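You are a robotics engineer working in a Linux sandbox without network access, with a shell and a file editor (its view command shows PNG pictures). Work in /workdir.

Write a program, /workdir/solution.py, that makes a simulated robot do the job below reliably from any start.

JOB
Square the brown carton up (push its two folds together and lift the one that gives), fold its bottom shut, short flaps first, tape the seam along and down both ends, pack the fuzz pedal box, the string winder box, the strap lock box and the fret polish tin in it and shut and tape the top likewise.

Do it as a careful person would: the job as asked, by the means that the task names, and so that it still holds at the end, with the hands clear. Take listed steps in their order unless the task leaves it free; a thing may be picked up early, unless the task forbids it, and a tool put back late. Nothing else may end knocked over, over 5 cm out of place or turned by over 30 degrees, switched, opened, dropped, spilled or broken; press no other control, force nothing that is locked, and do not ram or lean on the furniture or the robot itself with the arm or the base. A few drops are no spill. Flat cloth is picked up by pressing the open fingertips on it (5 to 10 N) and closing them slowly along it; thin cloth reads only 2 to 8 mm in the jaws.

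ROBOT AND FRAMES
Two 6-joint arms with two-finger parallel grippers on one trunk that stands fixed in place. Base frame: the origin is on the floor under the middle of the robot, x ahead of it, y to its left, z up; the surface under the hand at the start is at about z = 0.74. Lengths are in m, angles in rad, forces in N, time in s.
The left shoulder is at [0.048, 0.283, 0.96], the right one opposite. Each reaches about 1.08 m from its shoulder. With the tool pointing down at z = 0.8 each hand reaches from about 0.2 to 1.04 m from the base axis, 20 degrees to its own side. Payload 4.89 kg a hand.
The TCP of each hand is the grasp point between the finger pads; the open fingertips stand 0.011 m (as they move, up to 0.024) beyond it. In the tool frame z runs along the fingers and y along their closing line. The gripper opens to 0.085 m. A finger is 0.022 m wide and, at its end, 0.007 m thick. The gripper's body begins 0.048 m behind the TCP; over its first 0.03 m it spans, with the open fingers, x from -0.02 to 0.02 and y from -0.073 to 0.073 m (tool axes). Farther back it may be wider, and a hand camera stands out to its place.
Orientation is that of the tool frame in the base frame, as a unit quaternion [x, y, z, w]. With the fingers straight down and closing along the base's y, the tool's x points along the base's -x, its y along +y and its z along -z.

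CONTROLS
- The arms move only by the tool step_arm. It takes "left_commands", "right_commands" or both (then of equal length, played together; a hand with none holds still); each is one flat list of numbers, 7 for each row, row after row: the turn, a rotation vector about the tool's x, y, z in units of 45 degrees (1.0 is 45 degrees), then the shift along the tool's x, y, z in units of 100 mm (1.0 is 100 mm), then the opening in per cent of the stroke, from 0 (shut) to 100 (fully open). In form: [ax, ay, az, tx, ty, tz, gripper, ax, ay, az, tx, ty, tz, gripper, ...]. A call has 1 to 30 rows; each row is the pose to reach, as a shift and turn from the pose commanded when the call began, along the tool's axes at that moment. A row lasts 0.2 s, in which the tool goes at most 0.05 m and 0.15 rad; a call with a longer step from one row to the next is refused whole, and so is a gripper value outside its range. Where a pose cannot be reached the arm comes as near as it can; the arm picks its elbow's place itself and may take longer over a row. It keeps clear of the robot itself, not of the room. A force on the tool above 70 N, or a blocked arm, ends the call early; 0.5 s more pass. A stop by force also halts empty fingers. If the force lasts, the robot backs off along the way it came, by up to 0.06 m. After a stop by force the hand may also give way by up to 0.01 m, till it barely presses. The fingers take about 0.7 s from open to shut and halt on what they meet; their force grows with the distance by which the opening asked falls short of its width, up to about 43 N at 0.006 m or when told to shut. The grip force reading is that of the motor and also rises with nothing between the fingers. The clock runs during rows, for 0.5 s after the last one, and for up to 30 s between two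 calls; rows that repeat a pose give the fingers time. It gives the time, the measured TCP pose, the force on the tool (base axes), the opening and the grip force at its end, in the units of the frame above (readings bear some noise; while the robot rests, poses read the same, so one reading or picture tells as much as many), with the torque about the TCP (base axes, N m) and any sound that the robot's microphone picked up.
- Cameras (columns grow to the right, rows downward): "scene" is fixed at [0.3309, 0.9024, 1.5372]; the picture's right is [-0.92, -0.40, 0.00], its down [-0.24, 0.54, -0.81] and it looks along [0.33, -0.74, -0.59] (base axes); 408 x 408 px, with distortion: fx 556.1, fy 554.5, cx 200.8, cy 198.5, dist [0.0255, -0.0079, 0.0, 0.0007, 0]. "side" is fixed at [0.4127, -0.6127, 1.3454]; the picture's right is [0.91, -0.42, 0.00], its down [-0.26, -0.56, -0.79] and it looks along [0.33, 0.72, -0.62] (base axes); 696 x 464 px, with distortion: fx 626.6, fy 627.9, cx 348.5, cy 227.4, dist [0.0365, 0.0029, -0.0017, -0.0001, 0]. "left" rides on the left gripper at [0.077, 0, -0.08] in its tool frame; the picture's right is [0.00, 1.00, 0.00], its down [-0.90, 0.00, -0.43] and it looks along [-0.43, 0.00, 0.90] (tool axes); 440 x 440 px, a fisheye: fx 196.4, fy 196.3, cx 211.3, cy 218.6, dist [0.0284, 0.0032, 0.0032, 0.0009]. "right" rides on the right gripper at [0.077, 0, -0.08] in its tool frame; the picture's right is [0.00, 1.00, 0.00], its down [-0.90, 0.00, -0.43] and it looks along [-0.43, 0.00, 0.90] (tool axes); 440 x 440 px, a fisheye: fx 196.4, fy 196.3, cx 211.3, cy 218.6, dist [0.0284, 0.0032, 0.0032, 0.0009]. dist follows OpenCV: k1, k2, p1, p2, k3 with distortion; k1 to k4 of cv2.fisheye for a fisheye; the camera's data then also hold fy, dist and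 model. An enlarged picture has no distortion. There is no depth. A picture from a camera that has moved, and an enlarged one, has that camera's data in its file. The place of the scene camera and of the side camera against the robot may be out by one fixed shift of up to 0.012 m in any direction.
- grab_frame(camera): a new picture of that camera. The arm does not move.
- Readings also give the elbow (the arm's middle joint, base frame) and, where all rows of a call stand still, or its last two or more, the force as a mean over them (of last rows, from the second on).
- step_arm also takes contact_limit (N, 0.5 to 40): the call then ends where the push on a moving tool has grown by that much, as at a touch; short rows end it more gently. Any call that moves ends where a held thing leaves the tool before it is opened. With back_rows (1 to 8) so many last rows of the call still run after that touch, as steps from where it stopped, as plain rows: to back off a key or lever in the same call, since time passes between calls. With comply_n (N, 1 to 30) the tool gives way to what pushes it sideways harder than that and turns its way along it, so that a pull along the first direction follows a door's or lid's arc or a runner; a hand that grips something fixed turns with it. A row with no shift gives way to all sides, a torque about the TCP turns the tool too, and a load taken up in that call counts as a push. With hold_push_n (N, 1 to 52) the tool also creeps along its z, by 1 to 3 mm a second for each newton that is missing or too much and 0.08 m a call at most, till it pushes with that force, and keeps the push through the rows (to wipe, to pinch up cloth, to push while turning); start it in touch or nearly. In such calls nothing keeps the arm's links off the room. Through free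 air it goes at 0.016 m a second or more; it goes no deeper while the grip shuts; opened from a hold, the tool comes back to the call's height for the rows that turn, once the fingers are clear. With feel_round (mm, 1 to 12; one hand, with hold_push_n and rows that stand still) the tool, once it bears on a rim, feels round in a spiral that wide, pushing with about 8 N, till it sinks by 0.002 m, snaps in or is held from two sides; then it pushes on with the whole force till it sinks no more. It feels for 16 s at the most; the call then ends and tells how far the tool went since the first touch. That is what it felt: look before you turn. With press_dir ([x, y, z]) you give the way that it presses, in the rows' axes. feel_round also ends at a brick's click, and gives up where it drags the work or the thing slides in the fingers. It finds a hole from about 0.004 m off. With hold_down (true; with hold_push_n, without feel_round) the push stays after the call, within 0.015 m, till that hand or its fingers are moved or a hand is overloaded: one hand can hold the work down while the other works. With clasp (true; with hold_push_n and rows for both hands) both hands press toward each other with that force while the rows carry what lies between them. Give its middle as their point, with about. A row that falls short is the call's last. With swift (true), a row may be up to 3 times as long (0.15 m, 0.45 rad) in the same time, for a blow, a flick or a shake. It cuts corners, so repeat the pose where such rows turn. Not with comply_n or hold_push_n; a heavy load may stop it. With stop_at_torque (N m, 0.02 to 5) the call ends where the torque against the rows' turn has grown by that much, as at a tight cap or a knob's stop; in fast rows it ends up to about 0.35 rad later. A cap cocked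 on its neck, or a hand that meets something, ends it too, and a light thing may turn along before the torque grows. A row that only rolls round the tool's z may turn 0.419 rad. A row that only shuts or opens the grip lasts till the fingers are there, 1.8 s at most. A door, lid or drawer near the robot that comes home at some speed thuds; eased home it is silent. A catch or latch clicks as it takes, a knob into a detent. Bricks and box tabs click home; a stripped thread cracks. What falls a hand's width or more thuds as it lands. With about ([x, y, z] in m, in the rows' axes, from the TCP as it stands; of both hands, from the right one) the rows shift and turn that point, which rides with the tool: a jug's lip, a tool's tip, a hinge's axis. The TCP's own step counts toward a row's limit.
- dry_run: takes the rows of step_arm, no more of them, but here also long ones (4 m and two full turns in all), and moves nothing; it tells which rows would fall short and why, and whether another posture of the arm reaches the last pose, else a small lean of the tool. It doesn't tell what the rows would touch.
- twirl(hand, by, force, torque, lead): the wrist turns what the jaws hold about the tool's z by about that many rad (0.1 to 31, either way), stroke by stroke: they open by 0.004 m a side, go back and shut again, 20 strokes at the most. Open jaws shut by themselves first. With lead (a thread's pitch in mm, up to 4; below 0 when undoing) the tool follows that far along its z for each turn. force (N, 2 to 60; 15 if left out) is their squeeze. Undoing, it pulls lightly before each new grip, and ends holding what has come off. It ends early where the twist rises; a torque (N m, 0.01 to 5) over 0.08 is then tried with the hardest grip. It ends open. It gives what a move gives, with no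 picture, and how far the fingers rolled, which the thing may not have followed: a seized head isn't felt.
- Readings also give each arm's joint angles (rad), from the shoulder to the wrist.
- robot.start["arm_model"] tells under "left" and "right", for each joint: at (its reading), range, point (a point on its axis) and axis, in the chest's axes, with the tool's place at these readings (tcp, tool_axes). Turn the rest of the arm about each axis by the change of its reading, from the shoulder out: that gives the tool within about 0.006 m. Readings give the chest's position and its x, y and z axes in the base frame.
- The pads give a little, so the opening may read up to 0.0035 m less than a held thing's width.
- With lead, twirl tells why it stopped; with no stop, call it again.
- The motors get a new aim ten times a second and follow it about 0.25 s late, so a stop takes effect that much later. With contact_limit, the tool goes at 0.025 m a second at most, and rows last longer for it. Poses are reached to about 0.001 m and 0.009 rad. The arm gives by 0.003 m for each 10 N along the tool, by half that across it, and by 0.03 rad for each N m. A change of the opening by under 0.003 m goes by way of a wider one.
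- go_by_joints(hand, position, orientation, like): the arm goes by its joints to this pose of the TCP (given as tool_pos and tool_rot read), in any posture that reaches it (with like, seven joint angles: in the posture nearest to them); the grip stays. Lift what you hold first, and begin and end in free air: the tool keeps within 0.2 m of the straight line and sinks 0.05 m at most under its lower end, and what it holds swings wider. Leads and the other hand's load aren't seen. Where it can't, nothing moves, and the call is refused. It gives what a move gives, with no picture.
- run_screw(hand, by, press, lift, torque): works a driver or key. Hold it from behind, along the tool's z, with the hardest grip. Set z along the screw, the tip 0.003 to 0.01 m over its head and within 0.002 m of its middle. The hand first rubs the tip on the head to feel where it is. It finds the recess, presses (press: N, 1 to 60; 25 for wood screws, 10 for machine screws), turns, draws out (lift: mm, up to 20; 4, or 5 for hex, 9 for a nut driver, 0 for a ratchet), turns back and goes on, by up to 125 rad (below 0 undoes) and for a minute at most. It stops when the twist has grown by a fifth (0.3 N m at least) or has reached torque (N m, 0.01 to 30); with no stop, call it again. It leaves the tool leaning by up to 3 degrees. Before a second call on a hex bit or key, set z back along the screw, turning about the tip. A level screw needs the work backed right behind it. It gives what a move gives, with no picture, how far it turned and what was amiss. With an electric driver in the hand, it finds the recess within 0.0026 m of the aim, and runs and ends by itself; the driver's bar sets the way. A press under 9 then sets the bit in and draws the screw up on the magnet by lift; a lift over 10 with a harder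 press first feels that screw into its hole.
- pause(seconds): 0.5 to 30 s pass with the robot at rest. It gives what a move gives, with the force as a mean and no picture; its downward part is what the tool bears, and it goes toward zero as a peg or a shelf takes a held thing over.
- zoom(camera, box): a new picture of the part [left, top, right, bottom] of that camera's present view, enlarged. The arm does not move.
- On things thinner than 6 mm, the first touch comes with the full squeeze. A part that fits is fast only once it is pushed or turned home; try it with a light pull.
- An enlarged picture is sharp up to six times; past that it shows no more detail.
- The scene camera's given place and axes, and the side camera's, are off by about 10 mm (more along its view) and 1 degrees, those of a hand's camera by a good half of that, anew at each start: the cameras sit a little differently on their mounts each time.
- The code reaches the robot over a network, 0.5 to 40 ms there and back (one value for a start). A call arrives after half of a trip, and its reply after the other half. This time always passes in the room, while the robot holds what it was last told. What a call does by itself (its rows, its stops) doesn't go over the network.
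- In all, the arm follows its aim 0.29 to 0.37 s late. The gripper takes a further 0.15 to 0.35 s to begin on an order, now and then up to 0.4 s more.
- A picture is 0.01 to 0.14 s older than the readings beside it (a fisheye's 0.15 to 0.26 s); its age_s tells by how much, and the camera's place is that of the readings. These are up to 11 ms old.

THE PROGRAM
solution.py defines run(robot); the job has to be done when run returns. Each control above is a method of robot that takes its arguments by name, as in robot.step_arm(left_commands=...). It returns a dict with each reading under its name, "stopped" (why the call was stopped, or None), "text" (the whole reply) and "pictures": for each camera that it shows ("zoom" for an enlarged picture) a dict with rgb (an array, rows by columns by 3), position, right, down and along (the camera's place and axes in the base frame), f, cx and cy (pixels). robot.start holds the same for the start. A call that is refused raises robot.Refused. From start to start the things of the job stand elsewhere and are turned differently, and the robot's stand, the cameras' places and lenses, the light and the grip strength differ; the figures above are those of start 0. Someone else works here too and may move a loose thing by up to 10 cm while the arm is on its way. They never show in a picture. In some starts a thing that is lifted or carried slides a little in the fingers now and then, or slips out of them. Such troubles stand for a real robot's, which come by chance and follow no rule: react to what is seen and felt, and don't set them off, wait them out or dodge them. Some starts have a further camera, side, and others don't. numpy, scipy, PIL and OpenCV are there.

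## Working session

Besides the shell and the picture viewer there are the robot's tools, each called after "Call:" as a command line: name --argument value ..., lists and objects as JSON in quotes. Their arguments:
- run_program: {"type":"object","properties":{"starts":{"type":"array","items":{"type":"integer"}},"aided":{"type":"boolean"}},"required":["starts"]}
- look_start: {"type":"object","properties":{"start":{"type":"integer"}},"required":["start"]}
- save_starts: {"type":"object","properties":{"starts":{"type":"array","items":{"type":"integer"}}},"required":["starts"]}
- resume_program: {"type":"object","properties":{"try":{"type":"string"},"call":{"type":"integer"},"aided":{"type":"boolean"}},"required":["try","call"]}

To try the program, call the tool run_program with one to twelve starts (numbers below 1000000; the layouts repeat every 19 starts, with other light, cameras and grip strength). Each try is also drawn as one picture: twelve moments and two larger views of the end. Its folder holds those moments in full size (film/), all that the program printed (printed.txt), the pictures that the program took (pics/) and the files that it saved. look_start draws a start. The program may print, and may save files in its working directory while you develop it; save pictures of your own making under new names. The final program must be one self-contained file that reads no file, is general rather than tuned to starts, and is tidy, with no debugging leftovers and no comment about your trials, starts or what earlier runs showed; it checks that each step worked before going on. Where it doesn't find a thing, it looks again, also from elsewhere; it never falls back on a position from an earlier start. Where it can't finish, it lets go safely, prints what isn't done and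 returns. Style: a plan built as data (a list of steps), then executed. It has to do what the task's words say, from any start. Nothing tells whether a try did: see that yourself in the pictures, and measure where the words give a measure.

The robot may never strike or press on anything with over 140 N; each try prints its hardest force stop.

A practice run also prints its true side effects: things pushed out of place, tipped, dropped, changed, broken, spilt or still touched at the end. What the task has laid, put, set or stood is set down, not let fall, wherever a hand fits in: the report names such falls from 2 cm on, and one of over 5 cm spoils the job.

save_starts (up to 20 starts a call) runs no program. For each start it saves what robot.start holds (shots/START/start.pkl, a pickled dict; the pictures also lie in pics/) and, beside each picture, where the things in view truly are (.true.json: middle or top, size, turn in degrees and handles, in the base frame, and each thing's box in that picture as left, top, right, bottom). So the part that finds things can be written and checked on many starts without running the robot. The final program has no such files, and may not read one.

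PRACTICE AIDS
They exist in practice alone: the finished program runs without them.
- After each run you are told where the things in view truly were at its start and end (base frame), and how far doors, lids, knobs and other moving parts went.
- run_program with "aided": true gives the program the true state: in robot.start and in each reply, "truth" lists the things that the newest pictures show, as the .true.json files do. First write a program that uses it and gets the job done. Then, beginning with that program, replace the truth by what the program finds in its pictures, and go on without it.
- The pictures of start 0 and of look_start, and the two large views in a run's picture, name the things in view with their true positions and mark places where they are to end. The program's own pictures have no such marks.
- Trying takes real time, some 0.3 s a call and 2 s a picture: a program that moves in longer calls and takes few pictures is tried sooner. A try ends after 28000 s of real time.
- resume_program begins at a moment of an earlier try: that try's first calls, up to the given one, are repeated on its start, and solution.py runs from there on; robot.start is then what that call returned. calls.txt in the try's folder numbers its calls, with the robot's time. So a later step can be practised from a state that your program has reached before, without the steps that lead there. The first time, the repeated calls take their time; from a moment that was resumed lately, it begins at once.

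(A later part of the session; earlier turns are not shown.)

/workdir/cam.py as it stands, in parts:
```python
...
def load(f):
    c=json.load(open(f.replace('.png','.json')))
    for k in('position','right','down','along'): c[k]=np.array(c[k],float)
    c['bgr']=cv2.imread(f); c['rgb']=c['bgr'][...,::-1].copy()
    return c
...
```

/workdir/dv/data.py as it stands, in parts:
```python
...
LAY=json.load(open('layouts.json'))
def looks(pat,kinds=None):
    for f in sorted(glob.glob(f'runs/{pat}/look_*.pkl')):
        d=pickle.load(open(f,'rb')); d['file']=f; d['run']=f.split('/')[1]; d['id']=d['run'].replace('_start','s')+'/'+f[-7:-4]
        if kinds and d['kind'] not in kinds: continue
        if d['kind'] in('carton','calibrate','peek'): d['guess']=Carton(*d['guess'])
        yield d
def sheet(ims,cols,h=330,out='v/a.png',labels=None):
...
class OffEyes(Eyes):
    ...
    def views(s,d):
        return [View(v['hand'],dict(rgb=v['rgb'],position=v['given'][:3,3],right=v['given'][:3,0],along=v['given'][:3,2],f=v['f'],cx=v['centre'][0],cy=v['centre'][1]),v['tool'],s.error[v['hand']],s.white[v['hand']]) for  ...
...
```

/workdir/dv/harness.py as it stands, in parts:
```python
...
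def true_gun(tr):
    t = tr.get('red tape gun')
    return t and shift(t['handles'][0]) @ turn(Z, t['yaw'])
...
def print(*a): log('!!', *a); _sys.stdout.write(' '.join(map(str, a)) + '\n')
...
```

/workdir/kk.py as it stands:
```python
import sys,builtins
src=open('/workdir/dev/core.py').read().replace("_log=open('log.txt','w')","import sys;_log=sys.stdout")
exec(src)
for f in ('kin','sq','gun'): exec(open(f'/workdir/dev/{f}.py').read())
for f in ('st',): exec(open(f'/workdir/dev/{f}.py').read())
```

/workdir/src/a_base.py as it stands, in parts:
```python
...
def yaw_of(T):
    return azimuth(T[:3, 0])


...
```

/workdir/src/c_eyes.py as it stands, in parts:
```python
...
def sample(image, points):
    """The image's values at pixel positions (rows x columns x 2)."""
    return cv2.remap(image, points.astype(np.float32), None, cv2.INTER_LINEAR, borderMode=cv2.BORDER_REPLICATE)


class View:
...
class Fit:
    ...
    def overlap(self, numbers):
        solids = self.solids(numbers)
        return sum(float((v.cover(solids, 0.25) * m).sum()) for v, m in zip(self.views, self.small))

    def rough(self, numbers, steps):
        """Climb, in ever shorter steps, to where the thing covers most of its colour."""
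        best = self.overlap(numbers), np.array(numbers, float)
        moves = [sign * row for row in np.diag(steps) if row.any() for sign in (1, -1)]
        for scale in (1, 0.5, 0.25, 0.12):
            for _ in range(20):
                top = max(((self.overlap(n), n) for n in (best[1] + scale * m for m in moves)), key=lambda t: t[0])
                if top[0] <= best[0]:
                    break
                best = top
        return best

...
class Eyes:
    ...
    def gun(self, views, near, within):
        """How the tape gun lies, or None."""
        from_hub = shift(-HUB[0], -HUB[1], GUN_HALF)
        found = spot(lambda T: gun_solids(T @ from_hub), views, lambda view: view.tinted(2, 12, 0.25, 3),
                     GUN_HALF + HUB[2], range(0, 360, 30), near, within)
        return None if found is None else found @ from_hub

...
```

```bash
cd /workdir && cat dv/harness.py; echo -----; cat dv/data.py; echo -----; cat dv/x3.py; echo -----; cat dv/mock.py; echo; ls dv; cat lg
```

```text
# ================================================================ development only
import pickle as _pk, base64 as _b64, sys as _sys, traceback as _tb, time as _time
from scipy.optimize import least_squares as _lsq
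DEBUG = True
PEEK = (14, 26)
np.set_printoptions(precision=3, suppress=True, linewidth=200)
_log = open('log.txt', 'w')
def log(*a): _log.write(' '.join(map(str, a)) + '\n'); _log.flush()
def fm(v, n=0): return '(' + ','.join(f'{x:.{n}f}' for x in np.ravel(v)) + ')'
def fc(c): return f'{c.stance} {c.x*1000:.0f},{c.y*1000:.0f} y{c.yaw:.1f} s{c.skew:.1f} f{fm(c[5:])}'
def _line():
    f = _sys._getframe(); out = []
    while f:
        if f.f_code.co_filename == _line.__code__.co_filename and JOB0 <= f.f_lineno <= JOB1 and f.f_code.co_name not in ('go', 'look_at'):
            out.append(f'{f.f_code.co_name[:6]}:{f.f_lineno-JOB0+1}')
        f = f.f_back
    return out[0] if out else ''
_SKIP = ('time', 'tool_pos', 'tool_rot', 'ft_force', 'ft_torque', 'finger_gap', 'gripper_force', 'joint angles', 'elbow', 'chest position', 'chest axes', 'mean force', 'stops so far')
class Spy:
    def __init__(s, robot, n):
        s.r = robot; s.n = n; s.start = robot.start; s.Refused = robot.Refused; s.truths = []; s.shots = []
    def __getattr__(s, name):
        f = getattr(s.r, name)
        def call(**kw):
            o = f(**kw); s.n += 1
            if name in ('zoom', 'grab_frame'):
                s.truths.append(o.get('truth')); s.shots.append(s.n)
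            else:
                m = ''
                for h in HANDS:
                    if h + '_commands' in kw or name != 'step_arm':
                        F = o.get(h + '_mean force', o[h + '_ft_force'])
                        m += f" {h[0]}{fm(np.array(o[h+'_tool_pos'])*1000)} F{fm(F,1)} g{o[h+'_finger_gap']*1000:.0f}"
                log(f"[{s.n}] {_line()}{m}")
                for ln in o['text'].split('\n'):
                    if ln and ln.split(':')[0].replace('left_', '').replace('right_', '') not in _SKIP and 'joints allow' not in ln and 'still pressing' not in ln:
                        log('    >>', 'touch' if 'changed by as much as was asked' in ln else ln[:260])
            return o
        return call
def merged(truths):
    out = {}
    for tr in truths:
        for t in tr or []: out[t['name']] = t
    return out
def true_carton(tr, g):
    walls = [t['centre'] for n, t in tr.items() if n == 'brown carton' or n.endswith(' wall')]
    flaps = [t for n, t in tr.items() if n.endswith(' flap')]
    if not walls: return None
    names = list(HINGE)
    def pts(c): return np.array([c.wall(n)[:3, 3] for n in names] + [at(c.wall(n), [0, 0, e * HINGE[n]]) for e in (1, -1) for n in names])
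    P = np.array(walls + [t['pivot'] for t in flaps]); best = None
    for dyaw, dx, dy in [(0, 0, 0)] + list(product((-25, 0, 25), (-.04, .04), (-.04, .04))):
        c = g._replace(yaw=g.yaw + dyaw, x=g.x + dx, y=g.y + dy)
        for _ in range(3):
            D = np.linalg.norm(pts(c)[None] - P[:, None], axis=2); D[:len(walls), 4:] = 9; D[len(walls):, :4] = 9; k = D.argmin(1)
            mk = lambda v: g._replace(x=v[0], y=v[1], yaw=v[2], skew=v[3])
            r = _lsq(lambda v: np.r_[(pts(mk(v))[k] - P).ravel(), (v[3] - g.skew) * 1e-5], [c.x, c.y, c.yaw, c.skew], x_scale=[.01, .01, 5, 5]); c = mk(r.x)
        if best is None or r.cost < best[0]: best = (r.cost, c, k)
        if r.cost < 2e-5: break
    cost, c, k = best; low = {}
    for t, j in zip(flaps, k[len(walls):]):
        if j < 8: c = c._replace(**{names[j - 4]: t['now']})
        else: low[names[j - 8][0]] = t['now']
    true_carton.note = f'rms{np.sqrt(2*cost/len(P))*1000:.1f} tilt{tr["brown carton"]["tilt"] if "brown carton" in tr else "?"} low{low}'
    return c
def true_gun(tr):
    t = tr.get('red tape gun')
    return t and shift(t['handles'][0]) @ turn(Z, t['yaw'])
def true_item(tr, i):
    t = tr.get(i.name)
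    return t and on_bench(*t['centre'][:2], t['yaw'])
def note(*a): log('     ', *a)
def print(*a): log('!!', *a); _sys.stdout.write(' '.join(map(str, a)) + '\n')
_picture = Eyes.picture
_views = []
def _spy_picture(s, hand, *a):
    zoom = []; robot = s.arms.robot; f = robot.zoom
    robot.zoom = lambda **k: zoom.append(f(**k)) or zoom[0]
    v = _picture(s, hand, *a); del robot.zoom
    _views.append(dict(hand=hand, rgb=zoom[0]['pictures']['zoom']['rgb'], given=v.given, tool=v.tool, f=v.f, centre=v.centre)); return v
Eyes.picture = _spy_picture
def keep(job, kind, **d):
    spy = job.arms.robot; e = job.eyes
    d.update(kind=kind, truth=merged(spy.truths), views=list(_views), mount=e.mount, error=dict(e.error), white=dict(e.white), lit=dict(e.lit), carton=job.carton)
    _pk.dump({k: tuple(v) if isinstance(v, tuple) else v for k, v in d.items()}, open(f'look_{spy.n:03d}.pkl', 'wb'))
    spy.truths = []; _views.clear(); return d['truth']
def dT(A, B, per=360):
    if A is None: return 'NONE'
    if B is None: return fm(A[:2, 3] * 1e3) + f' y{yaw_of(A):.0f}'
    return f'{fm(A[:2,3]*1e3)} y{yaw_of(A):.0f} err{fm((A[:2,3]-B[:2,3])*1e3,1)} {wrap(yaw_of(A)-yaw_of(B),per):+.1f}'
def seen_carton(job, share, c, kind='carton'):
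    tr = keep(job, kind, guess=job.carton, seen=c); t = true_carton(tr, c); m = ''
    if t: m = f' err({(c.x-t.x)*1e3:+.1f},{(c.y-t.y)*1e3:+.1f}) y{c.yaw-t.yaw:+.1f} s{c.skew-t.skew:+.1f} true f{fm(t[5:])} {true_carton.note[:14]}'
    log(f'   SEEN {share:.2f}', fc(c), m)
def seen_bench(job):
    job.arms.robot.truths.append(job.arms.robot.start.get('truth')); tr = keep(job, 'bench')
    log('   SEEN bench', job.edge, job.carton and fc(job.carton), 'gun', dT(job.gun, true_gun(tr)), *[i.name[:5] + dT(job.items.get(i), true_item(tr, i), 180) for i in ITEMS])
def seen_gun(job, G): log('   SEEN gun', dT(G, true_gun(keep(job, 'gun', guess=job.gun))))
def seen_item(job, i, T, kind='item'):
    tr = keep(job, kind, guess=job.items[i], item=i); t = tr.get(i.name)
    log('   SEEN', kind, i.name[:6], dT(T, true_item(tr, i), 180), f"z{t['centre'][2]} t{t['tilt']}" if t else '')
_carry_out = carry_out
def carry_out(job, *entry):
    k = _PLAN.index(entry); spy = job.arms.robot
    log(f'== {k} {entry[0]} ({_time.time()-T0:.0f} s)')
    _carry_out(job, *entry)
    if k in PEEK:
        t = job.carton.wall('near')[:3, 3]
        job.go(right=job.eyes.facing(t, t + [-0.2, -0.06, 0.17])); job.eyes.picture('right', [t], 0.14); keep(job, 'peek', guess=job.carton); job.go(right=job.lookout('right'))
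    d = {a: b for a, b in job.__dict__.items() if a not in ('arms', 'eyes', 'views')}
    d['carton'] = tuple(d['carton']); d['items'] = {i.name: T for i, T in d['items'].items()}
    _pk.dump(dict(job=d, arms={a: getattr(job.arms, a) for a in ('aim', 'grip', 'holding')}, eyes={a: b for a, b in job.eyes.__dict__.items() if a != 'arms'}, n=spy.n, step=k + 1), open(f'state_{k+1:02d}.pkl', 'wb'))
_run, _Job, _PLAN, T0 = run, Job, list(PLAN), _time.time()
def run(robot):
    global Job
    st = _pk.loads(_b64.b64decode(STATE)) if STATE else None
    spy = Spy(robot, st['n'] if st else 0); PLAN[:] = _PLAN[st['step'] if st else 0:LAST + 1]
    if st:
        job = _Job.__new__(_Job); job.__dict__.update(st['job']); job.arms = Arms(spy); job.arms.__dict__.update(st['arms']); job.views = []
        job.eyes = Eyes.__new__(Eyes); job.eyes.__dict__.update(st['eyes']); job.eyes.arms = job.arms
        job.carton = Carton(*job.carton); job.items = {i: job.items[i.name] for i in ITEMS if i.name in job.items}
        Job = lambda robot: job
    try: _run(spy)
    except Exception: log('CRASH', _tb.format_exc()[-900:])
    log(f'== end ({_time.time()-T0:.0f} s)')
-----
"""offline access to the saved looks"""
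import sys,glob,pickle,os,json,time
os.chdir('/workdir')
for f in ('a_base','b_model','c_eyes'): exec(compile(open(f'src/{f}.py').read(),f,'exec'))
from scipy.optimize import least_squares as _lsq
_h=open('dv/harness.py').read(); exec(_h[_h.index('def true_carton'):_h.index('def note')]); exec(_h[_h.index('def fm'):_h.index('def _line')])
DEBUG=True; NOTES=[]
def note(*a): NOTES.append(' '.join(map(str,a)))
exec(_h[_h.index('def dT'):_h.index('def seen_carton')])
np.set_printoptions(precision=3,suppress=True,linewidth=200)
LAY=json.load(open('layouts.json'))
def looks(pat,kinds=None):
    for f in sorted(glob.glob(f'runs/{pat}/look_*.pkl')):
        d=pickle.load(open(f,'rb')); d['file']=f; d['run']=f.split('/')[1]; d['id']=d['run'].replace('_start','s')+'/'+f[-7:-4]
        if kinds and d['kind'] not in kinds: continue
        if d['kind'] in('carton','calibrate','peek'): d['guess']=Carton(*d['guess'])
        yield d
def sheet(ims,cols,h=330,out='v/a.png',labels=None):
    ims=[cv2.resize(i,(int(i.shape[1]*h/i.shape[0]),h),interpolation=cv2.INTER_AREA) for i in ims]
    w=max(i.shape[1] for i in ims); M=np.zeros((-(-len(ims)//cols)*h,cols*w,3),np.uint8)
    for k,i in enumerate(ims):
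        if i.ndim==2: i=np.dstack([i]*3)
        i=np.ascontiguousarray(i)
        if labels: cv2.putText(i,labels[k],(3,12),0,.4,(255,255,0),1)
        M[k//cols*h:k//cols*h+h,k%cols*w:k%cols*w+i.shape[1]]=i
    cv2.imwrite(out,M[...,::-1])
class OffEyes(Eyes):
    def __init__(s,d):
        s.mount=d['mount']; s.error=dict(d.get('error') or dict.fromkeys(HANDS,np.eye(4))); s.white=dict(d.get('white') or dict.fromkeys(HANDS,np.ones(3))); s.lit=dict(d.get('lit',{}))
    def views(s,d):
        return [View(v['hand'],dict(rgb=v['rgb'],position=v['given'][:3,3],right=v['given'][:3,0],along=v['given'][:3,2],f=v['f'],cx=v['centre'][0],cy=v['centre'][1]),v['tool'],s.error[v['hand']],s.white[v['hand']]) for v in d['views']]
def draw(v,solids,like=None,col=(0,255,0)):
    im=np.clip(v.rgb,0,255).astype(np.uint8)
    if like is not None: im=np.dstack([im[...,0],im[...,1],(like*255).astype(np.uint8)])
    im=np.ascontiguousarray(im); cs,_=cv2.findContours(v.cover(solids),cv2.RETR_LIST,cv2.CHAIN_APPROX_NONE); cv2.drawContours(im,cs,-1,col,1); return im
def dc(c,t): return f'dx{(c.x-t.x)*1000:+5.1f} dy{(c.y-t.y)*1000:+5.1f} yaw{c.yaw-t.yaw:+5.1f} sk{c.skew-t.skew:+5.1f} f{fm(np.subtract(c[5:],t[5:]))}'
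def white_of(v):
    l=np.log(v.rgb+4); u=l[...,0]-l[...,1]; w=l[...,2]-l[...,1]
    P=np.array([[[x,y,.74] for y in np.arange(-.6,.1,.004)] for x in np.arange(.6,.9,.004)]); px=v.project(P)
    u,w,g=[sample(a,px) for a in (u,w,v.rgb[...,1])]; ok=(np.abs(u)<.13)&(np.abs(w)<.16)&(g>80)
    return np.exp([np.median(u[ok]),0,np.median(w[ok])])
-----
exec(open('/workdir/dv/data.py').read())
CAL=pickle.load(open('dv/cal.pkl','rb')); ims=[];lb=[]
for d in looks('04[46]*',['gun','item']):
    e=OffEyes(d); e.error,e.white=CAL.get(d['run']) or CAL['032_start0']; V=e.views(d); NOTES.clear()
    if d['kind']=='gun': print(d['id'],'gun',dT(e.gun(V,at(d['guess'],HUB),.2),true_gun(d['truth'])),NOTES)
    else:
        i=[k for k in ITEMS if k.name==d['item'][0]][0]; print(d['id'],i.name[:6],dT(e.item(i,V,d['guess'][:3,3],.15),true_item(d['truth'],i),180),NOTES)
for d in looks('0[34][56]*',['bench']):
    e=OffEyes(d); V=e.views(d); NOTES.clear(); l=LAY[int(d['run'].split('start')[1])]; t0=time.time()
    for v in V: e.balance(v,[(x, y, BENCH) for x in np.arange(0.6, 0.9, 0.005) for y in np.arange(-0.5, 0.1, 0.005)])
    c=e.flat_carton(V,(.75,-.2),.4); G=e.gun(V,(.85,-.45),.4); edge=G is not None and e.bench_edge(V[1],G[1,3]+.05)
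    print(d['id'],dT(c and c.base(),on_bench(*l['C'])).split('err')[-1],'edge %.0f'%((edge-.6-l['off'][0])*1e3),'gun',dT(G if G is None else shift(-l['off'][0],-l['off'][1],0)@G,None),*[dT(e.item(i,V,(.78,.05),.35),on_bench(*l[i.name]),180).split('err')[-1].split(' ')[0] for i in ITEMS],[n.split()[1] for n in NOTES],'%.1fs'%(time.time()-t0))
for run in ('046_start7','046_start15','046_start4'):
    d=next(looks(run,['calibrate'])); e=OffEyes(d); e.white=CAL[run][1]; t=true_carton(d['truth'],d['guess']); V=e.views(d); t0=time.time(); NOTES.clear()
    c=e.calibrate(t._replace(x=t.x+.015,y=t.y-.015,yaw=t.yaw+3,skew=88),V); print(run,dc(c,t),NOTES,e.lit,'%.1fs'%(time.time()-t0))
    for d in looks(run,['peek']):
        NOTES.clear(); print(e.taped(true_carton(d['truth'],d['guess']),e.views(d)[0]),NOTES)
-----
"""Runs the job on a robot that only follows its rows; reports reach and clearances."""
import sys, json, pickle
sys.path.insert(0,'/workdir')
import geo
for f in ('a_base','b_model','c_eyes','d_job'): exec(compile(open(f'/workdir/src/{f}.py').read(),f,'exec'))
DEBUG = False
np.set_printoptions(precision=3,suppress=True)
LAY=json.load(open('/workdir/layouts.json'))
class Fake:
    class Refused(Exception): pass
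    def __init__(s,n):
        s.start=pickle.load(open(f'/workdir/shots/{n}/start.pkl','rb')); s.o=dict(s.start); s.rows=[]; s.calls=0; s.time=0
        s.T={}; s.g=dict(left=100,right=100)
        for h in HANDS:
            T=shift(s.o[h+'_tool_pos']); T[:3,:3]=Rotation.from_quat(s.o[h+'_tool_rot']).as_matrix(); s.T[h]=T
    def step_arm(s,**kw):
        s.calls+=1; T0=dict(s.T); R={h:np.reshape(kw[h+'_commands'],(-1,7)) for h in HANDS if h+'_commands' in kw}
        n=len(next(iter(R.values()))); s.time+=.2*n+.5; stop=None
        if 'contact_limit' in kw and s.job.mock_touch: n=max(1,int(n*.6)); stop='touch'
        for i in range(n):
            for h,r in R.items():
                D=shift(r[i,3:6]/10); D[:3,:3]=cv2.Rodrigues(r[i,:3]*np.pi/4)[0]; T=T0[h]@D
                d,a=apart(s.T[h],T); assert d<=.0501 and a<=.1501,(d,a); s.T[h]=T; s.g[h]=r[i,6]
            s.rows.append((dict(s.T),dict(s.g),s.job.carton,s.job.in_hand,dict(s.job.items),list(R),sys._getframe(1)and line()))
        o=dict(s.o,stopped=stop,text='')
        for h in HANDS:
            o[h+'_tool_pos']=s.T[h][:3,3]; o[h+'_tool_rot']=Rotation.from_matrix(s.T[h][:3,:3]).as_quat(); o[h+'_ft_force']=[0,0,0]; o[h+'_finger_gap']=s.g[h]*.00085
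        s.o=o; return o
def line():
    f=sys._getframe(); out=[]
    while f:
        if f.f_code.co_filename=='d_job' and f.f_code.co_name not in('go','park'): out.append(f.f_lineno)
        f=f.f_back
    return out[0]
class MockEyes(Eyes):
    def picture(s,*a): return None
    def bench(s):
        l=s.lay; dx,dy=l['off']; g=l.get('G',[.717+dx,-.398+dy,8])
        return .6+dx,Carton('side',*l['C'],88),on_bench(*g)@shift(0,0,GUN_HALF),{i:on_bench(*l[i.name]) for i in ITEMS}
    def carton(s,g,*a,**k): return g
    def calibrate(s,g,*a): return g
    def gun(s,g,*a): return g
    def item(s,i,g,*a): return g
class MockArms(Arms):
    def touch(s,*a,**k):
        s.robot.job.mock_touch=True; r=Arms.touch(s,*a,**k); s.robot.job.mock_touch=False; return r
    def force(s,h): return np.array([0.,0,0])
Eyes0=Eyes; Eyes=MockEyes
def one(n,deep,only):
    r=Fake(n); job=Job(r); job.arms.__class__=MockArms; job.eyes.lay=LAY[n]; r.job=job; job.mock_touch=False
    if 'patch' in globals(): patch(job)
    room=geo.room(*LAY[n]['off']); out=[]
    for k,(what,step,*args) in enumerate(PLAN):
        r.rows=[]; step(job,*args); bad={}
        if only and k not in only: continue
        def note(key,v,txt=''):
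            if key not in bad or v<bad[key][0]: bad[key]=(v,txt)
        prev={}
        for i,(T,g,c,held,items,moving,ln) in enumerate(r.rows):
            for h in moving:
                q,reach=joints(h,T[h]); m=np.minimum(q-JOINT_RANGE[:,0],JOINT_RANGE[:,1]-q)
                if reach<.006: note((ln,h[0],'reach'),reach)
                if m.min()<.06: note((ln,h[0],f'j{m.argmin()+1}'),m.min()/10)
                if h in prev and np.abs(q-prev[h]).max()>.6: note((ln,h[0],'JUMP'),0)
                prev[h]=q
            if deep and (i%3==0 or i==len(r.rows)-1) and c is not None:
                B={h:geo.body(h,T[h],g[h]) for h in HANDS}
                if held is not None: B['right'].update(geo.gunbody(T['right']@inv(held)))
                obs=dict(room); obs.update({i.name[:6]:(P@shift(0,0,i.size[2]/2),np.array(i.size)/2) for i,P in items.items() if i not in args})
                if held is None: obs.update(roll=(job.gun@shift(ROLL),np.array([.055,.055,.029])),handle=(job.gun,np.array([.07,.011,.016])))
                for h in moving:
                    for d,a,b in geo.clear(B[h],obs,.008):
                        if not(b=='bench' and a in('pad','roll','roller','plate')) and not(b=='handle' and a=='pad'): note((ln,h[0],a+'/'+b),d)
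                    if step in(Job.pack,Job.slide_to,Job.set_for_taping,Job.set_for_packing) or 1:
                        for d,a,b in geo.clear({k:v for k,v in B[h].items() if k not in('pad','roller','plate')},dict(enumerate(c.panels())),.002):
                            if step==Job.pack or 'C' in deep: note((ln,h[0],f'{a}/C{b}'),d)
                if np.linalg.norm(T['left'][:3,3]-T['right'][:3,3])<.45:
                    for d,a,b in geo.between(B['left'],B['right'],.02)[:1]: note((ln,'l',a+'/r.'+b),d)
        if bad: print(f'{n:2d} {k:2d} {what[:18]:18s}',' '.join(f'{a}{b}:{c}{v*1000:+.0f}' for (a,b,c),(v,_) in bad.items())[:230])
    return r
if __name__=='__main__':
    ls=range(19) if sys.argv[1]=='all' else eval('['+sys.argv[1]+']')
    for n in ls: r=one(n,sys.argv[2] if len(sys.argv)>2 and sys.argv[2]!='-' else '',eval('['+sys.argv[3]+']') if len(sys.argv)>3 else None)
    print('calls',r.calls,'time',r.time)

cal.pkl
cal_046_start15.pkl
cal_046_start17.pkl
cal_046_start7.pkl
data.py
harness.py
mock.py
x1.py
x2.py
x3.py
#!/bin/bash
# lg [npics] [cols] [height]: log of the last run and a montage of its last pictures (G=glob)
cd /workdir; d=$(ls -d runs/* | tail -1); echo $d $(tail -1 $d/calls.txt); cut -c1-${W:-200} $d/log.txt | sed 's/red tape gun.*//' | grep -vE "${V:-^$}"
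[ -n "$1" ] && python3 mont.py v/a.png ${2:-4} ${3:-320} $(ls $d/pics/*.png | grep -E "${G:-.}" | tail -$1); true
```

```bash
cd /workdir && python3 - <<'E'
s=open('src/c_eyes.py').read()
s=s.replace('''    """The image's values at pixel positions (rows x columns x 2)."""
    return cv2.remap(''','''    """The image's values at pixel positions (rows x columns x 2)."""
    if not points.size:
        return np.zeros(points.shape[:2] + image.shape[2:])
    return cv2.remap(''')
open('src/c_eyes.py','w').write(s)
E
time python3 dv/x3.py 2>&1 | cut -c1-220 | tail -40; cat geo.py
```

```text
044s0/184 fuzz p (680,147) y21 err(0.2,0.8) -0.1 ['spot 0.68 1']
044s0/199 string (904,192) y17 err(0.5,1.0) +0.5 ['spot 0.76 1']
044s0/212 strap  (656,242) y88 err(0.2,0.7) -0.1 ['spot 0.78 1']
044s0/227 fret p (801,199) y66 err(0.6,0.6) -53.7 ['spot 0.91 1']
046s15/105 gun (666,-549) y7 err(-0.7,-0.8) +1.5 ['spot 0.85 2']
046s15/185 fuzz p (649,-10) y1 err(-0.6,0.4) +0.6 ['spot 0.96 1']
046s15/198 string (860,8) y-14 err(-1.1,1.4) +1.7 ['spot 0.96 1']
046s15/211 strap  (650,59) y6 err(0.4,1.2) +0.3 ['spot 0.75 1']
046s15/226 fret p (763,97) y-15 err(-0.6,-0.4) -62.6 ['spot 0.93 1']
046s15/282 gun (666,-553) y7 err(-0.9,0.3) +1.1 ['spot 0.88 2']
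046s7/103 gun (726,-398) y-13 err(0.3,0.8) +1.0 ['spot 0.97 2']
046s7/183 fuzz p (632,161) y82 err(0.3,1.7) +0.1 ['spot 0.74 1']
046s7/198 string (869,227) y-3 err(0.7,0.7) +1.1 ['spot 0.96 1']
046s7/211 strap  (717,166) y72 err(-0.3,0.7) +0.3 ['spot 0.89 1']
046s7/226 fret p (759,257) y-14 err(0.2,1.6) -14.5 ['spot 0.88 1']
046s7/282 gun (727,-399) y-13 err(-0.3,0.2) +0.7 ['spot 0.86 2']
035s0/003 (-12.9,-13.8) -0.9 edge 0 gun (718,-404) y5 (-0.0,-0.5) NONE NONE NONE ['0.77', '0.77', '0.57', '0.00', '0.00', '0.00'] 2.9s
035s11/003 (2.3,-7.7) -0.4 edge 0 gun (718,-402) y3 (4.9,-12.0) NONE NONE NONE ['0.76', '0.76', '0.50', '0.00', '0.00', '0.00'] 3.4s
035s3/003 (-8.5,-0.8) -0.8 edge -12 gun (704,-398) y4 (5.5,-1.5) NONE NONE (-7.5,-5.5) ['0.79', '0.81', '0.52', '0.00', '0.00', '0.55'] 3.3s
035s5/003 (6.2,-3.8) -0.3 edge 4 gun (724,-405) y5 (-2.0,-8.7) NONE NONE NONE ['0.77', '0.77', '0.46', '0.00', '0.00', '0.00'] 3.9s
035s9/003 (3.7,0.4) +0.3 edge 6 gun (719,-391) y4 (5.0,-5.9) NONE NONE NONE ['0.76', '0.82', '0.37', '0.00', '0.00', '0.00'] 2.7s
046s13/003 (5.5,-7.7) +0.2 edge 4 gun (751,-456) y11 NONE NONE NONE NONE ['0.80', '0.74', '0.00', '0.00', '0.00', '0.00'] 1.6s
046s14/003 (6.3,1.8) -1.0 edge -6 gun (726,-414) y-6 (-6.4,-0.8) NONE NONE NONE ['0.83', '0.74', '0.44', '0.00', '0.00', '0.00'] 3.2s
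046s15/003 (-7.0,-9.7) +0.6 edge -4 gun (712,-406) y6 (-6.7,-12.3) NONE NONE NONE ['0.83', '0.87', '0.47', '0.00', '0.00', '0.14'] 2.6s
046s17/003 (6.5,0.5) -0.4 edge -4 gun (763,-435) y4 (-3.5,-1.3) NONE NONE NONE ['0.83', '0.67', '0.72', '0.00', '0.00', '0.00'] 1.8s
046s2/003 (11.0,-2.6) -0.3 edge 12 gun (733,-432) y4 NONE NONE NONE NONE ['0.73', '0.82', '0.00', '0.00', '0.00', '0.00'] 2.2s
046s4/003 (1.5,-2.8) -0.5 edge 2 gun (712,-416) y-3 (-19.4,1.1) NONE (3.6,-1.7) (-14.4,7.0) ['0.87', '0.85', '0.80', '0.00', '0.46', '0.69'] 1.9s
046s7/003 (-3.6,1.8) +0.3 edge -126 gun (773,-395) y-13 (-3.4,-1.7) NONE NONE NONE ['0.85', '0.74', '0.42', '0.00', '0.00', '0.00'] 2.0s
046s8/003 (-12.8,2.4) -0.0 edge -12 gun (762,-421) y2 NONE NONE NONE NONE ['0.84', '0.76', '0.34', '0.00', '0.00', '0.00'] 1.7s
Traceback (most recent call last):
  File "/workdir/dv/x3.py", line 15, in <module>
    c=e.calibrate(t._replace(x=t.x+.015,y=t.y-.015,yaw=t.yaw+3,skew=88),V); print(run,dc(c,t),NOTES,e.lit,'%.1fs'%(time.time()-t0))
  File "c_eyes", line 281, in calibrate
  File "c_eyes", line 92, in rough
  File "c_eyes", line 87, in overlap
  File "c_eyes", line 272, in solids
AttributeError: 'list' object has no attribute 'reshape'
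from kk import *
def boxpts(lo,hi,st=0.006):
    ax=[np.linspace(a,b,max(2,int(np.ceil((b-a)/st))+1)) for a,b in zip(lo,hi)]
    P=np.stack(np.meshgrid(*ax,indexing='ij'),-1).reshape(-1,3)
    return P[((np.abs(P-lo)<1e-9)|(np.abs(P-hi)<1e-9)).any(1)]
def segpts(a,b,hx,r,st=0.006):
    out=[]
    for s in np.linspace(0,1,max(2,int(np.hypot(a[0]-b[0],a[1]-b[1])/st)+1)):
        y,z=a[0]*(1-s)+b[0]*s,a[1]*(1-s)+b[1]*s
        for x in np.linspace(-hx,hx,5):
            for t in np.arange(6)*np.pi/3: out.append([x,y+r*np.cos(t),z+r*np.sin(t)])
    return np.array(out)
def cyl(a,b,r,st=0.012):
    a=np.array(a,float);b=np.array(b,float);u=unit(b-a);v=unit(np.cross(u,[.3,.5,.81]));w=np.cross(u,v)
    t=np.linspace(0,2*np.pi,max(8,int(2*np.pi*r/st)),endpoint=False)
    ring=np.outer(np.cos(t),v)+np.outer(np.sin(t),w)
    return np.vstack([a+(b-a)*s+ring*r for s in np.linspace(0,1,int(np.linalg.norm(b-a)/st)+2)]+[e+ring*r*k for e in(a,b) for k in(.3,.65)])
from functools import lru_cache
@lru_cache(None)
def hand(g):
    h=g*0.000425; t=tip(g); parts={}
    pad=np.vstack([boxpts(np.array([-.011,h,t-.0375]),np.array([.011,h+.007,t]),.004),boxpts(np.array([-.011,h+.007,t-.0375]),np.array([.011,h+.0115,t-.007]),.005)])
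    k=(h+.021+.003*g/100,t-.05); o=(np.interp(g,[0,50,100],[.054,.06,.061]),np.interp(g,[0,50,100],[-.061,-.072,-.084]))
    f2=segpts((h+.008,t-.042),k,.0135,.006); f3=segpts(k,o,.0135,.006); f5=segpts(o,(.035,-.085),.0135,.006)
    f4=segpts((h+.008,t-.055),(.013,-.083),.018,.006)
    m=lambda P:np.vstack([P,P*[1,-1,1]])
    parts['pad']=m(pad); parts['link']=m(np.vstack([f2,f3,f4,f5,segpts((.015,-.056),(.034,-.085),.018,.008)]))
    parts['body']=cyl([0,0,-.101],[0,0,-.19],.037,.009)
    parts['plug']=boxpts(np.array([-.053,-.017,-.117]),np.array([-.031,.017,-.082]),.008)
    c=boxpts(np.array([-.0125,-.0125,-.0125]),np.array([.0125,.0125,.0125]),.008)@rot(Y,-25.4).T+[.079,0,-.097]
    parts['cam']=np.vstack([c,cyl([.036,0,-.119],[.07,0,-.103],.004,.006)])
    return parts
def body(h,T,g,arm=True):
    parts={k:at(T,v) for k,v in hand(int(round(g))).items()}
    if arm:
        q,_,p=ik(h,T); zt=T[:3,2]; n=unit(p['w1']-p['w2']); e=unit(p['w3']-p['w2'])
        parts['w3']=cyl(p['w3']-zt*.058,p['w3']+zt*.06,.04,.02)
        parts['w2']=cyl(p['w2']-e*.058,p['w2']+e*.06,.04,.02)
        parts['w1']=cyl(p['w1']+n*.058,p['w2'],.04,.02)
        parts['fore']=cyl(p['elbow'],p['w1'],.045,.03)
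    return parts
def box(T,lo,hi):
    lo=np.array(lo,float);hi=np.array(hi,float); return (T@shift((lo+hi)/2),np.abs(hi-lo)/2)
def sdf(B,P):
    d=np.abs(at(inv(B[0]),P))-B[1]
    return np.linalg.norm(np.maximum(d,0),axis=1)+np.minimum(d.max(1),0)
def tube(C,th,bot=(0,0,0,0),top=(0,0,0,0)):
    """lying frame: x along the tube, front wall on z=0; flaps front,right,back,left"""
    u=np.array([0,-np.cos(rad(th)),np.sin(rad(th))])*.137
    A=np.array([0,.0985,.0015]);B=np.array([0,-.0985,.0015]); out={}
    for n,a,b,fb,ft in zip(('front','right','back','left'),(A,B,B+u,A+u),(B,B+u,A+u,A),bot,top):
        y=unit(a-b); F=C@pose((a+b)/2,np.column_stack([X,y,np.cross(X,y)])); L=np.linalg.norm(a-b)/2
        out[n]=box(F,[-.0505,-L,-.0015],[.0505,L,.0015])
        out[n+'B']=box(F@about([-.0505,0,0],Y,fb),[-.1205,-L+.003,-.0015],[-.0505,L-.003,.0015])
        out[n+'T']=box(F@about([.0505,0,0],Y,-ft),[.1205,-L+.003,-.0015],[.0505,L-.003,.0015])
    return out
def room(dx=0,dy=0):
    R=shift(dx,dy,0)
    return dict(bench=box(R,[.6,-1.2,.70],[1.15,.295,.74]),green=box(R,[.24,.295,.7],[1.15,1,.76]),
      card=box(R@about([.905,0,.74],Y,30),[.905,-.31,.74],[.93,.12,1.06]))
def clear(parts,obs,lim=0.02,skip=()):
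    r=[]
    for k,P in parts.items():
        for n,B in obs.items():
            if (k,n) in skip: continue
            d=sdf(B,P).min()
            if d<lim: r.append((d,k,n))
    return sorted(r)
def show(r,n=4): return ' '.join(f'{k}/{o}:{d*1000:.0f}' for d,k,o in r[:n])
def between(A,B,lim=.05):
    from scipy.spatial import cKDTree
    r=[]
    for k,P in A.items():
        t=cKDTree(P)
        for n,Q in B.items():
            d=t.query(Q)[0].min()
            if d<lim: r.append((d,k,n))
    return sorted(r)
def path(Ts,n=6):
    return [blend(a,b,s) for a,b in zip(Ts,Ts[1:]) for s in np.linspace(0,1,n,endpoint=False)]+[Ts[-1]]
def stand(S,zr,near=0,far=0,left=0,right=0,low=None):
    """standing carton, zr = height of the long flaps' hinges"""
    out={}
    for n,d,w,L,a,dz in(('near',-X,.102,.072,near,-.004),('far',X,.102,.072,far,-.004),('lft',Y,.072,.102,left,0),('rgt',-Y,.072,.102,right,0)):
        F=S@pose(d*w+Z*(zr+dz),np.column_stack([d,np.cross(Z,d),Z]))
        out[n+'W']=box(F,[-.002,-L,-(zr+dz)],[.002,L,0])
        out[n]=box(F@about([0,0,0],Y,-a),[-.002,-L+.004,0],[.002,L-.004,.072])
    return out
@lru_cache(None)
def gunpts():
    return dict(handle=boxpts(np.array([-.06,-.011,-.016]),np.array([.075,.011,.016]),.008),roll=cyl([.134,.0245,-.025],[.134,.0245,.029],.055,.008),
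      roller=cyl([.235,-.0335,-.027],[.235,-.0335,.027],.012,.006),plate=np.array([[x,y,-.029] for x in np.linspace(.075,.23,14) for y in np.linspace(np.interp(x,[.075,.23],[-.02,-.04]),np.interp(x,[.075,.15,.23],[.04,.045,-.028]),5)]))
def gunbody(G): return {k:at(G,v) for k,v in gunpts().items()}
OFF=[(0,0),(.1,-.05),(0,-.15),(0,-.05),(-.05,-.05),(.05,-.1),(-.05,0),(0,-.1),(-.05,-.15),(0,-.2),(.1,-.1),(.05,-.2),(.05,0)]
def worst(h,f,offs=OFF):
    """f(room shift)->list of poses; the worst reach, joint margin (joint), sin q5"""
    M=np.array([margin(h,T) for o in offs for T in f(shift(*o,0))]); i=M[:,1].argmin()
    return f'{M[:,0].min():+.3f} j{int(M[i,2])}:{M[i,1]:+.2f} s{M[:,3].min():.2f}'
real	0m36.025s
user	0m36.094s
sys	0m0.312s
```

```bash
cd /workdir && python3 - <<'E'
s=open('src/c_eyes.py').read()
s=s.replace("        best = self.overlap(numbers), np.array(numbers, float)\n","        numbers = np.array(numbers, float)\n        best = self.overlap(numbers), numbers\n")
open('src/c_eyes.py','w').write(s)
s=open('dv/x3.py').read()
open('dv/x4.py','w').write(s[:s.index('for d in looks(\'04[46]')]+s[s.index('for run in'):]+'''
for d in looks('046_start[78]',['bench']):
    e=OffEyes(d); V=e.views(d); ims+= [v.rgb.astype(np.uint8) for v in V]; print([v.f for v in V],[v.camera[:3,3] for v in V])
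sheet(ims,4,400)
''')
E
time python3 dv/x4.py 2>&1 | cut -c1-260 | tail -40
```

```text
046_start7 dx -1.5 dy +1.2 yaw +0.9 sk +0.3 f(0,0,-0,0) ['calibrate 0.97 (-5,1,-5,-5,14,2,-1,2,-1,1,-1,-6)'] {'left': np.float32(158.07628), 'right': np.float32(189.54936)} 1.4s
True ['taped ##########################']
False ['taped ..........................']
True ['taped ##########################']
046_start15 dx -2.1 dy +0.9 yaw +0.8 sk +0.3 f(0,0,-0,0) ['calibrate 0.98 (-1,-3,-3,-0,14,-17,1,2,2,-2,15,4)'] {'left': np.float32(131.8719), 'right': np.float32(131.32825)} 1.4s
True ['taped ##########################']
False ['taped ..........................']
046_start4 dx -1.3 dy +0.2 yaw +0.3 sk +0.3 f(0,0,-0,0) ['calibrate 0.95 (-4,5,26,-5,2,-9,4,-3,1,3,1,-7)'] {'left': np.float32(149.72885), 'right': np.float32(142.13922)} 2.2s
[102.6, 102.6] [array([0.55, 0.17, 1.2 ]), array([ 0.55 , -0.321,  1.201])]
[102.6, 102.6] [array([0.55 , 0.171, 1.201]), array([ 0.55 , -0.321,  1.201])]
real	0m5.923s
user	0m7.506s
sys	0m0.119s
```

View /workdir/v/a.png

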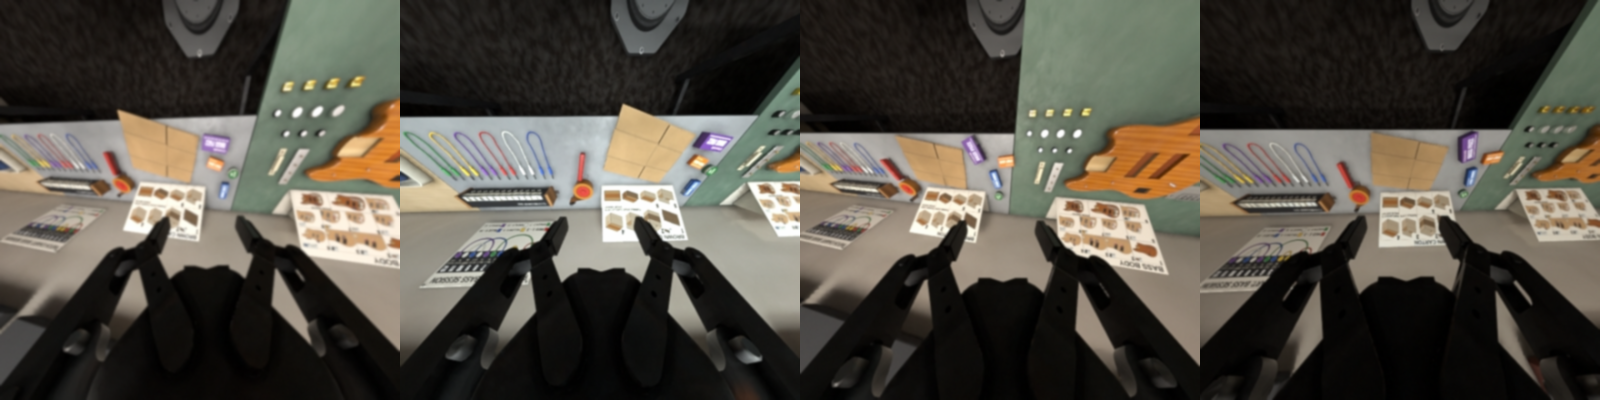

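```bash
cd /workdir && cat kk.py | head -60; python3 -c "
import json; L=json.load(open('layouts.json')); print(L[0]); print([('G' in l) for l in L])"; ls shots/0 shots/0/*; python3 -c "
import json,glob
for f in sorted(glob.glob('shots/0/pics/*scene*.true.json')+glob.glob('shots/0/*scene*.true.json')):
    d=json.load(open(f)); d=d if isinstance(d,list) else d.get('things',d)
    for t in d: print({k:t[k] for k in t if k in('name','centre','size','top','yaw')})
" | cut -c1-170
```

```text
import sys,builtins
src=open('/workdir/dev/core.py').read().replace("_log=open('log.txt','w')","import sys;_log=sys.stdout")
exec(src)
for f in ('kin','sq','gun'): exec(open(f'/workdir/dev/{f}.py').read())
for f in ('st',): exec(open(f'/workdir/dev/{f}.py').read())
{'off': [0, 0], 'C': [0.763, -0.03, 0.0], 'G': [0.717, -0.398, 5.0], 'fuzz pedal box': [0.68, 0.146, -159.0], 'string winder box': [0.904, 0.191, -164.0], 'strap lock box': [0.656, 0.241, -92.0], 'fret polish tin': [0.8, 0.198, -60.0]}
[True, False, False, False, False, False, False, False, False, False, False, False, False, False, False, False, False, False, False]
shots/0/start.pkl

shots/0:
pics
start.pkl

shots/0/pics:
000_left.json
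000_left.png
000_left.true.json
000_right.json
000_right.png
000_right.true.json
000_scene.json
000_scene.png
000_scene.true.json
000_side.json
000_side.png
000_side.true.json
{'name': 'brown carton', 'centre': [0.763, -0.03, 0.742], 'size': [0.2, 0.101, 0.004], 'yaw': -90.0}
{'name': 'fuzz pedal box', 'centre': [0.68, 0.146, 0.761], 'size': [0.105, 0.055, 0.042], 'yaw': -159.0}
{'name': 'brown carton inside', 'top': [0.718, -0.03, 0.813], 'size': [0.188, 0.128], 'yaw': -90.0}
{'name': 'string winder box', 'centre': [0.904, 0.191, 0.755], 'size': [0.1, 0.04, 0.03], 'yaw': -164.0}
{'name': 'strap lock box', 'centre': [0.656, 0.241, 0.753], 'size': [0.07, 0.046, 0.026], 'yaw': -92.0}
{'name': 'fret polish tin', 'centre': [0.8, 0.198, 0.755], 'size': [0.051, 0.051, 0.03], 'yaw': -60.0}
{'name': 'bridge saddle', 'centre': [0.54, 0.355, 0.749], 'size': [0.021, 0.016, 0.018], 'yaw': -90.0}
{'name': 'brown carton back bottom flap', 'centre': [0.677, -0.17, 0.751]}
{'name': 'bass knob', 'centre': [0.596, 0.355, 0.749], 'size': [0.02, 0.02, 0.018], 'yaw': -90.0}
{'name': 'brown carton right bottom flap', 'centre': [0.681, -0.2, 0.744]}
{'name': 'brown carton back wall', 'centre': [0.763, -0.17, 0.751]}
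{'name': 'brown carton right wall', 'centre': [0.763, -0.2, 0.744]}
{'name': 'bridge saddle', 'centre': [0.54, 0.41, 0.749], 'size': [0.021, 0.016, 0.018], 'yaw': -90.0}
{'name': 'bridge thumb nut', 'centre': [0.596, 0.41, 0.75], 'size': [0.025, 0.025, 0.02], 'yaw': -90.0}
{'name': 'bass knob', 'centre': [0.652, 0.41, 0.749], 'size': [0.02, 0.02, 0.018], 'yaw': -90.0}
{'name': 'red tape gun', 'centre': [0.809, -0.373, 0.769], 'size': [0.307, 0.125, 0.058], 'yaw': 5.0}
```

```bash
cd /workdir && python3 - <<'E'
exec(open('/workdir/dv/data.py').read())
for n in range(19):
    G=None
    for f in glob.glob(f'shots/{n}/pics/*.true.json'):
        d=json.load(open(f)); d=d if isinstance(d,list) else d.get('things',d)
        for t in d:
            if t['name']=='red tape gun' and 'handles' in t: G=[*t['handles'][0][:2],t['yaw']]
    if G is None:
        for d in looks(f'*_start{n}',['gun']):
            T=true_gun(d['truth'])
            if T is not None: G=[T[0,3],T[1,3],yaw_of(T)]; break
    if G is None:
        for d in looks(f'*_start{n}',['bench']):
            e=OffEyes(d); V=e.views(d); T=e.gun(V,(.85,-.45),.4)
            if T is not None: G=[T[0,3],T[1,3],yaw_of(T),'est']
    print(n,G, G and np.round(np.subtract(G[:2],LAY[n]['off']),3))
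    if G and len(G)==3: LAY[n]['G']=[float(v) for v in G]
json.dump(LAY,open('layouts.json','w'))
E
```

```text
0 [0.717, -0.398, 5.0] [ 0.717 -0.398]
1 None None
2 [np.float64(0.7328871230781691), np.float64(-0.5821636753544607), np.float64(4.135674127272293), 'est'] [ 0.733 -0.432]
3 [np.float64(0.7040332757728396), np.float64(-0.44849098873684784), np.float64(4.514115308308184), 'est'] [ 0.704 -0.398]
4 [np.float64(0.661699601707446), np.float64(-0.4665169757755665), np.float64(-3.1085698764439904), 'est'] [ 0.712 -0.417]
5 [np.float64(0.724898510114095), np.float64(-0.45551137796777386), np.float64(4.87756785646517), 'est'] [ 0.725 -0.406]
6 None None
7 [np.float64(0.726), np.float64(-0.399), np.float64(-14.0)] [ 0.776 -0.399]
8 [np.float64(0.7622200126168769), np.float64(-0.5710306259212922), np.float64(2.2757028088422806), 'est'] [ 0.762 -0.421]
9 [np.float64(0.7189471316931356), np.float64(-0.49067994833833994), np.float64(3.3610400368602056), 'est'] [ 0.719 -0.391]
10 None None
11 [np.float64(0.7177113969810278), np.float64(-0.5022247901324944), np.float64(3.462384071219832), 'est'] [ 0.718 -0.402]
12 None None
13 [np.float64(0.8512351920846435), np.float64(-0.5557215108110237), np.float64(9.762338200865917), 'est'] [ 0.751 -0.456]
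14 [np.float64(0.8255367906967037), np.float64(-0.46327650784035296), np.float64(-6.789382166064687), 'est'] [ 0.726 -0.413]
15 [np.float64(0.667), np.float64(-0.548), np.float64(5.0)] [ 0.717 -0.398]
16 None None
17 [np.float64(0.811837837225807), np.float64(-0.6348999864995845), np.float64(0.62926885729369), 'est'] [ 0.762 -0.435]
18 None None
```

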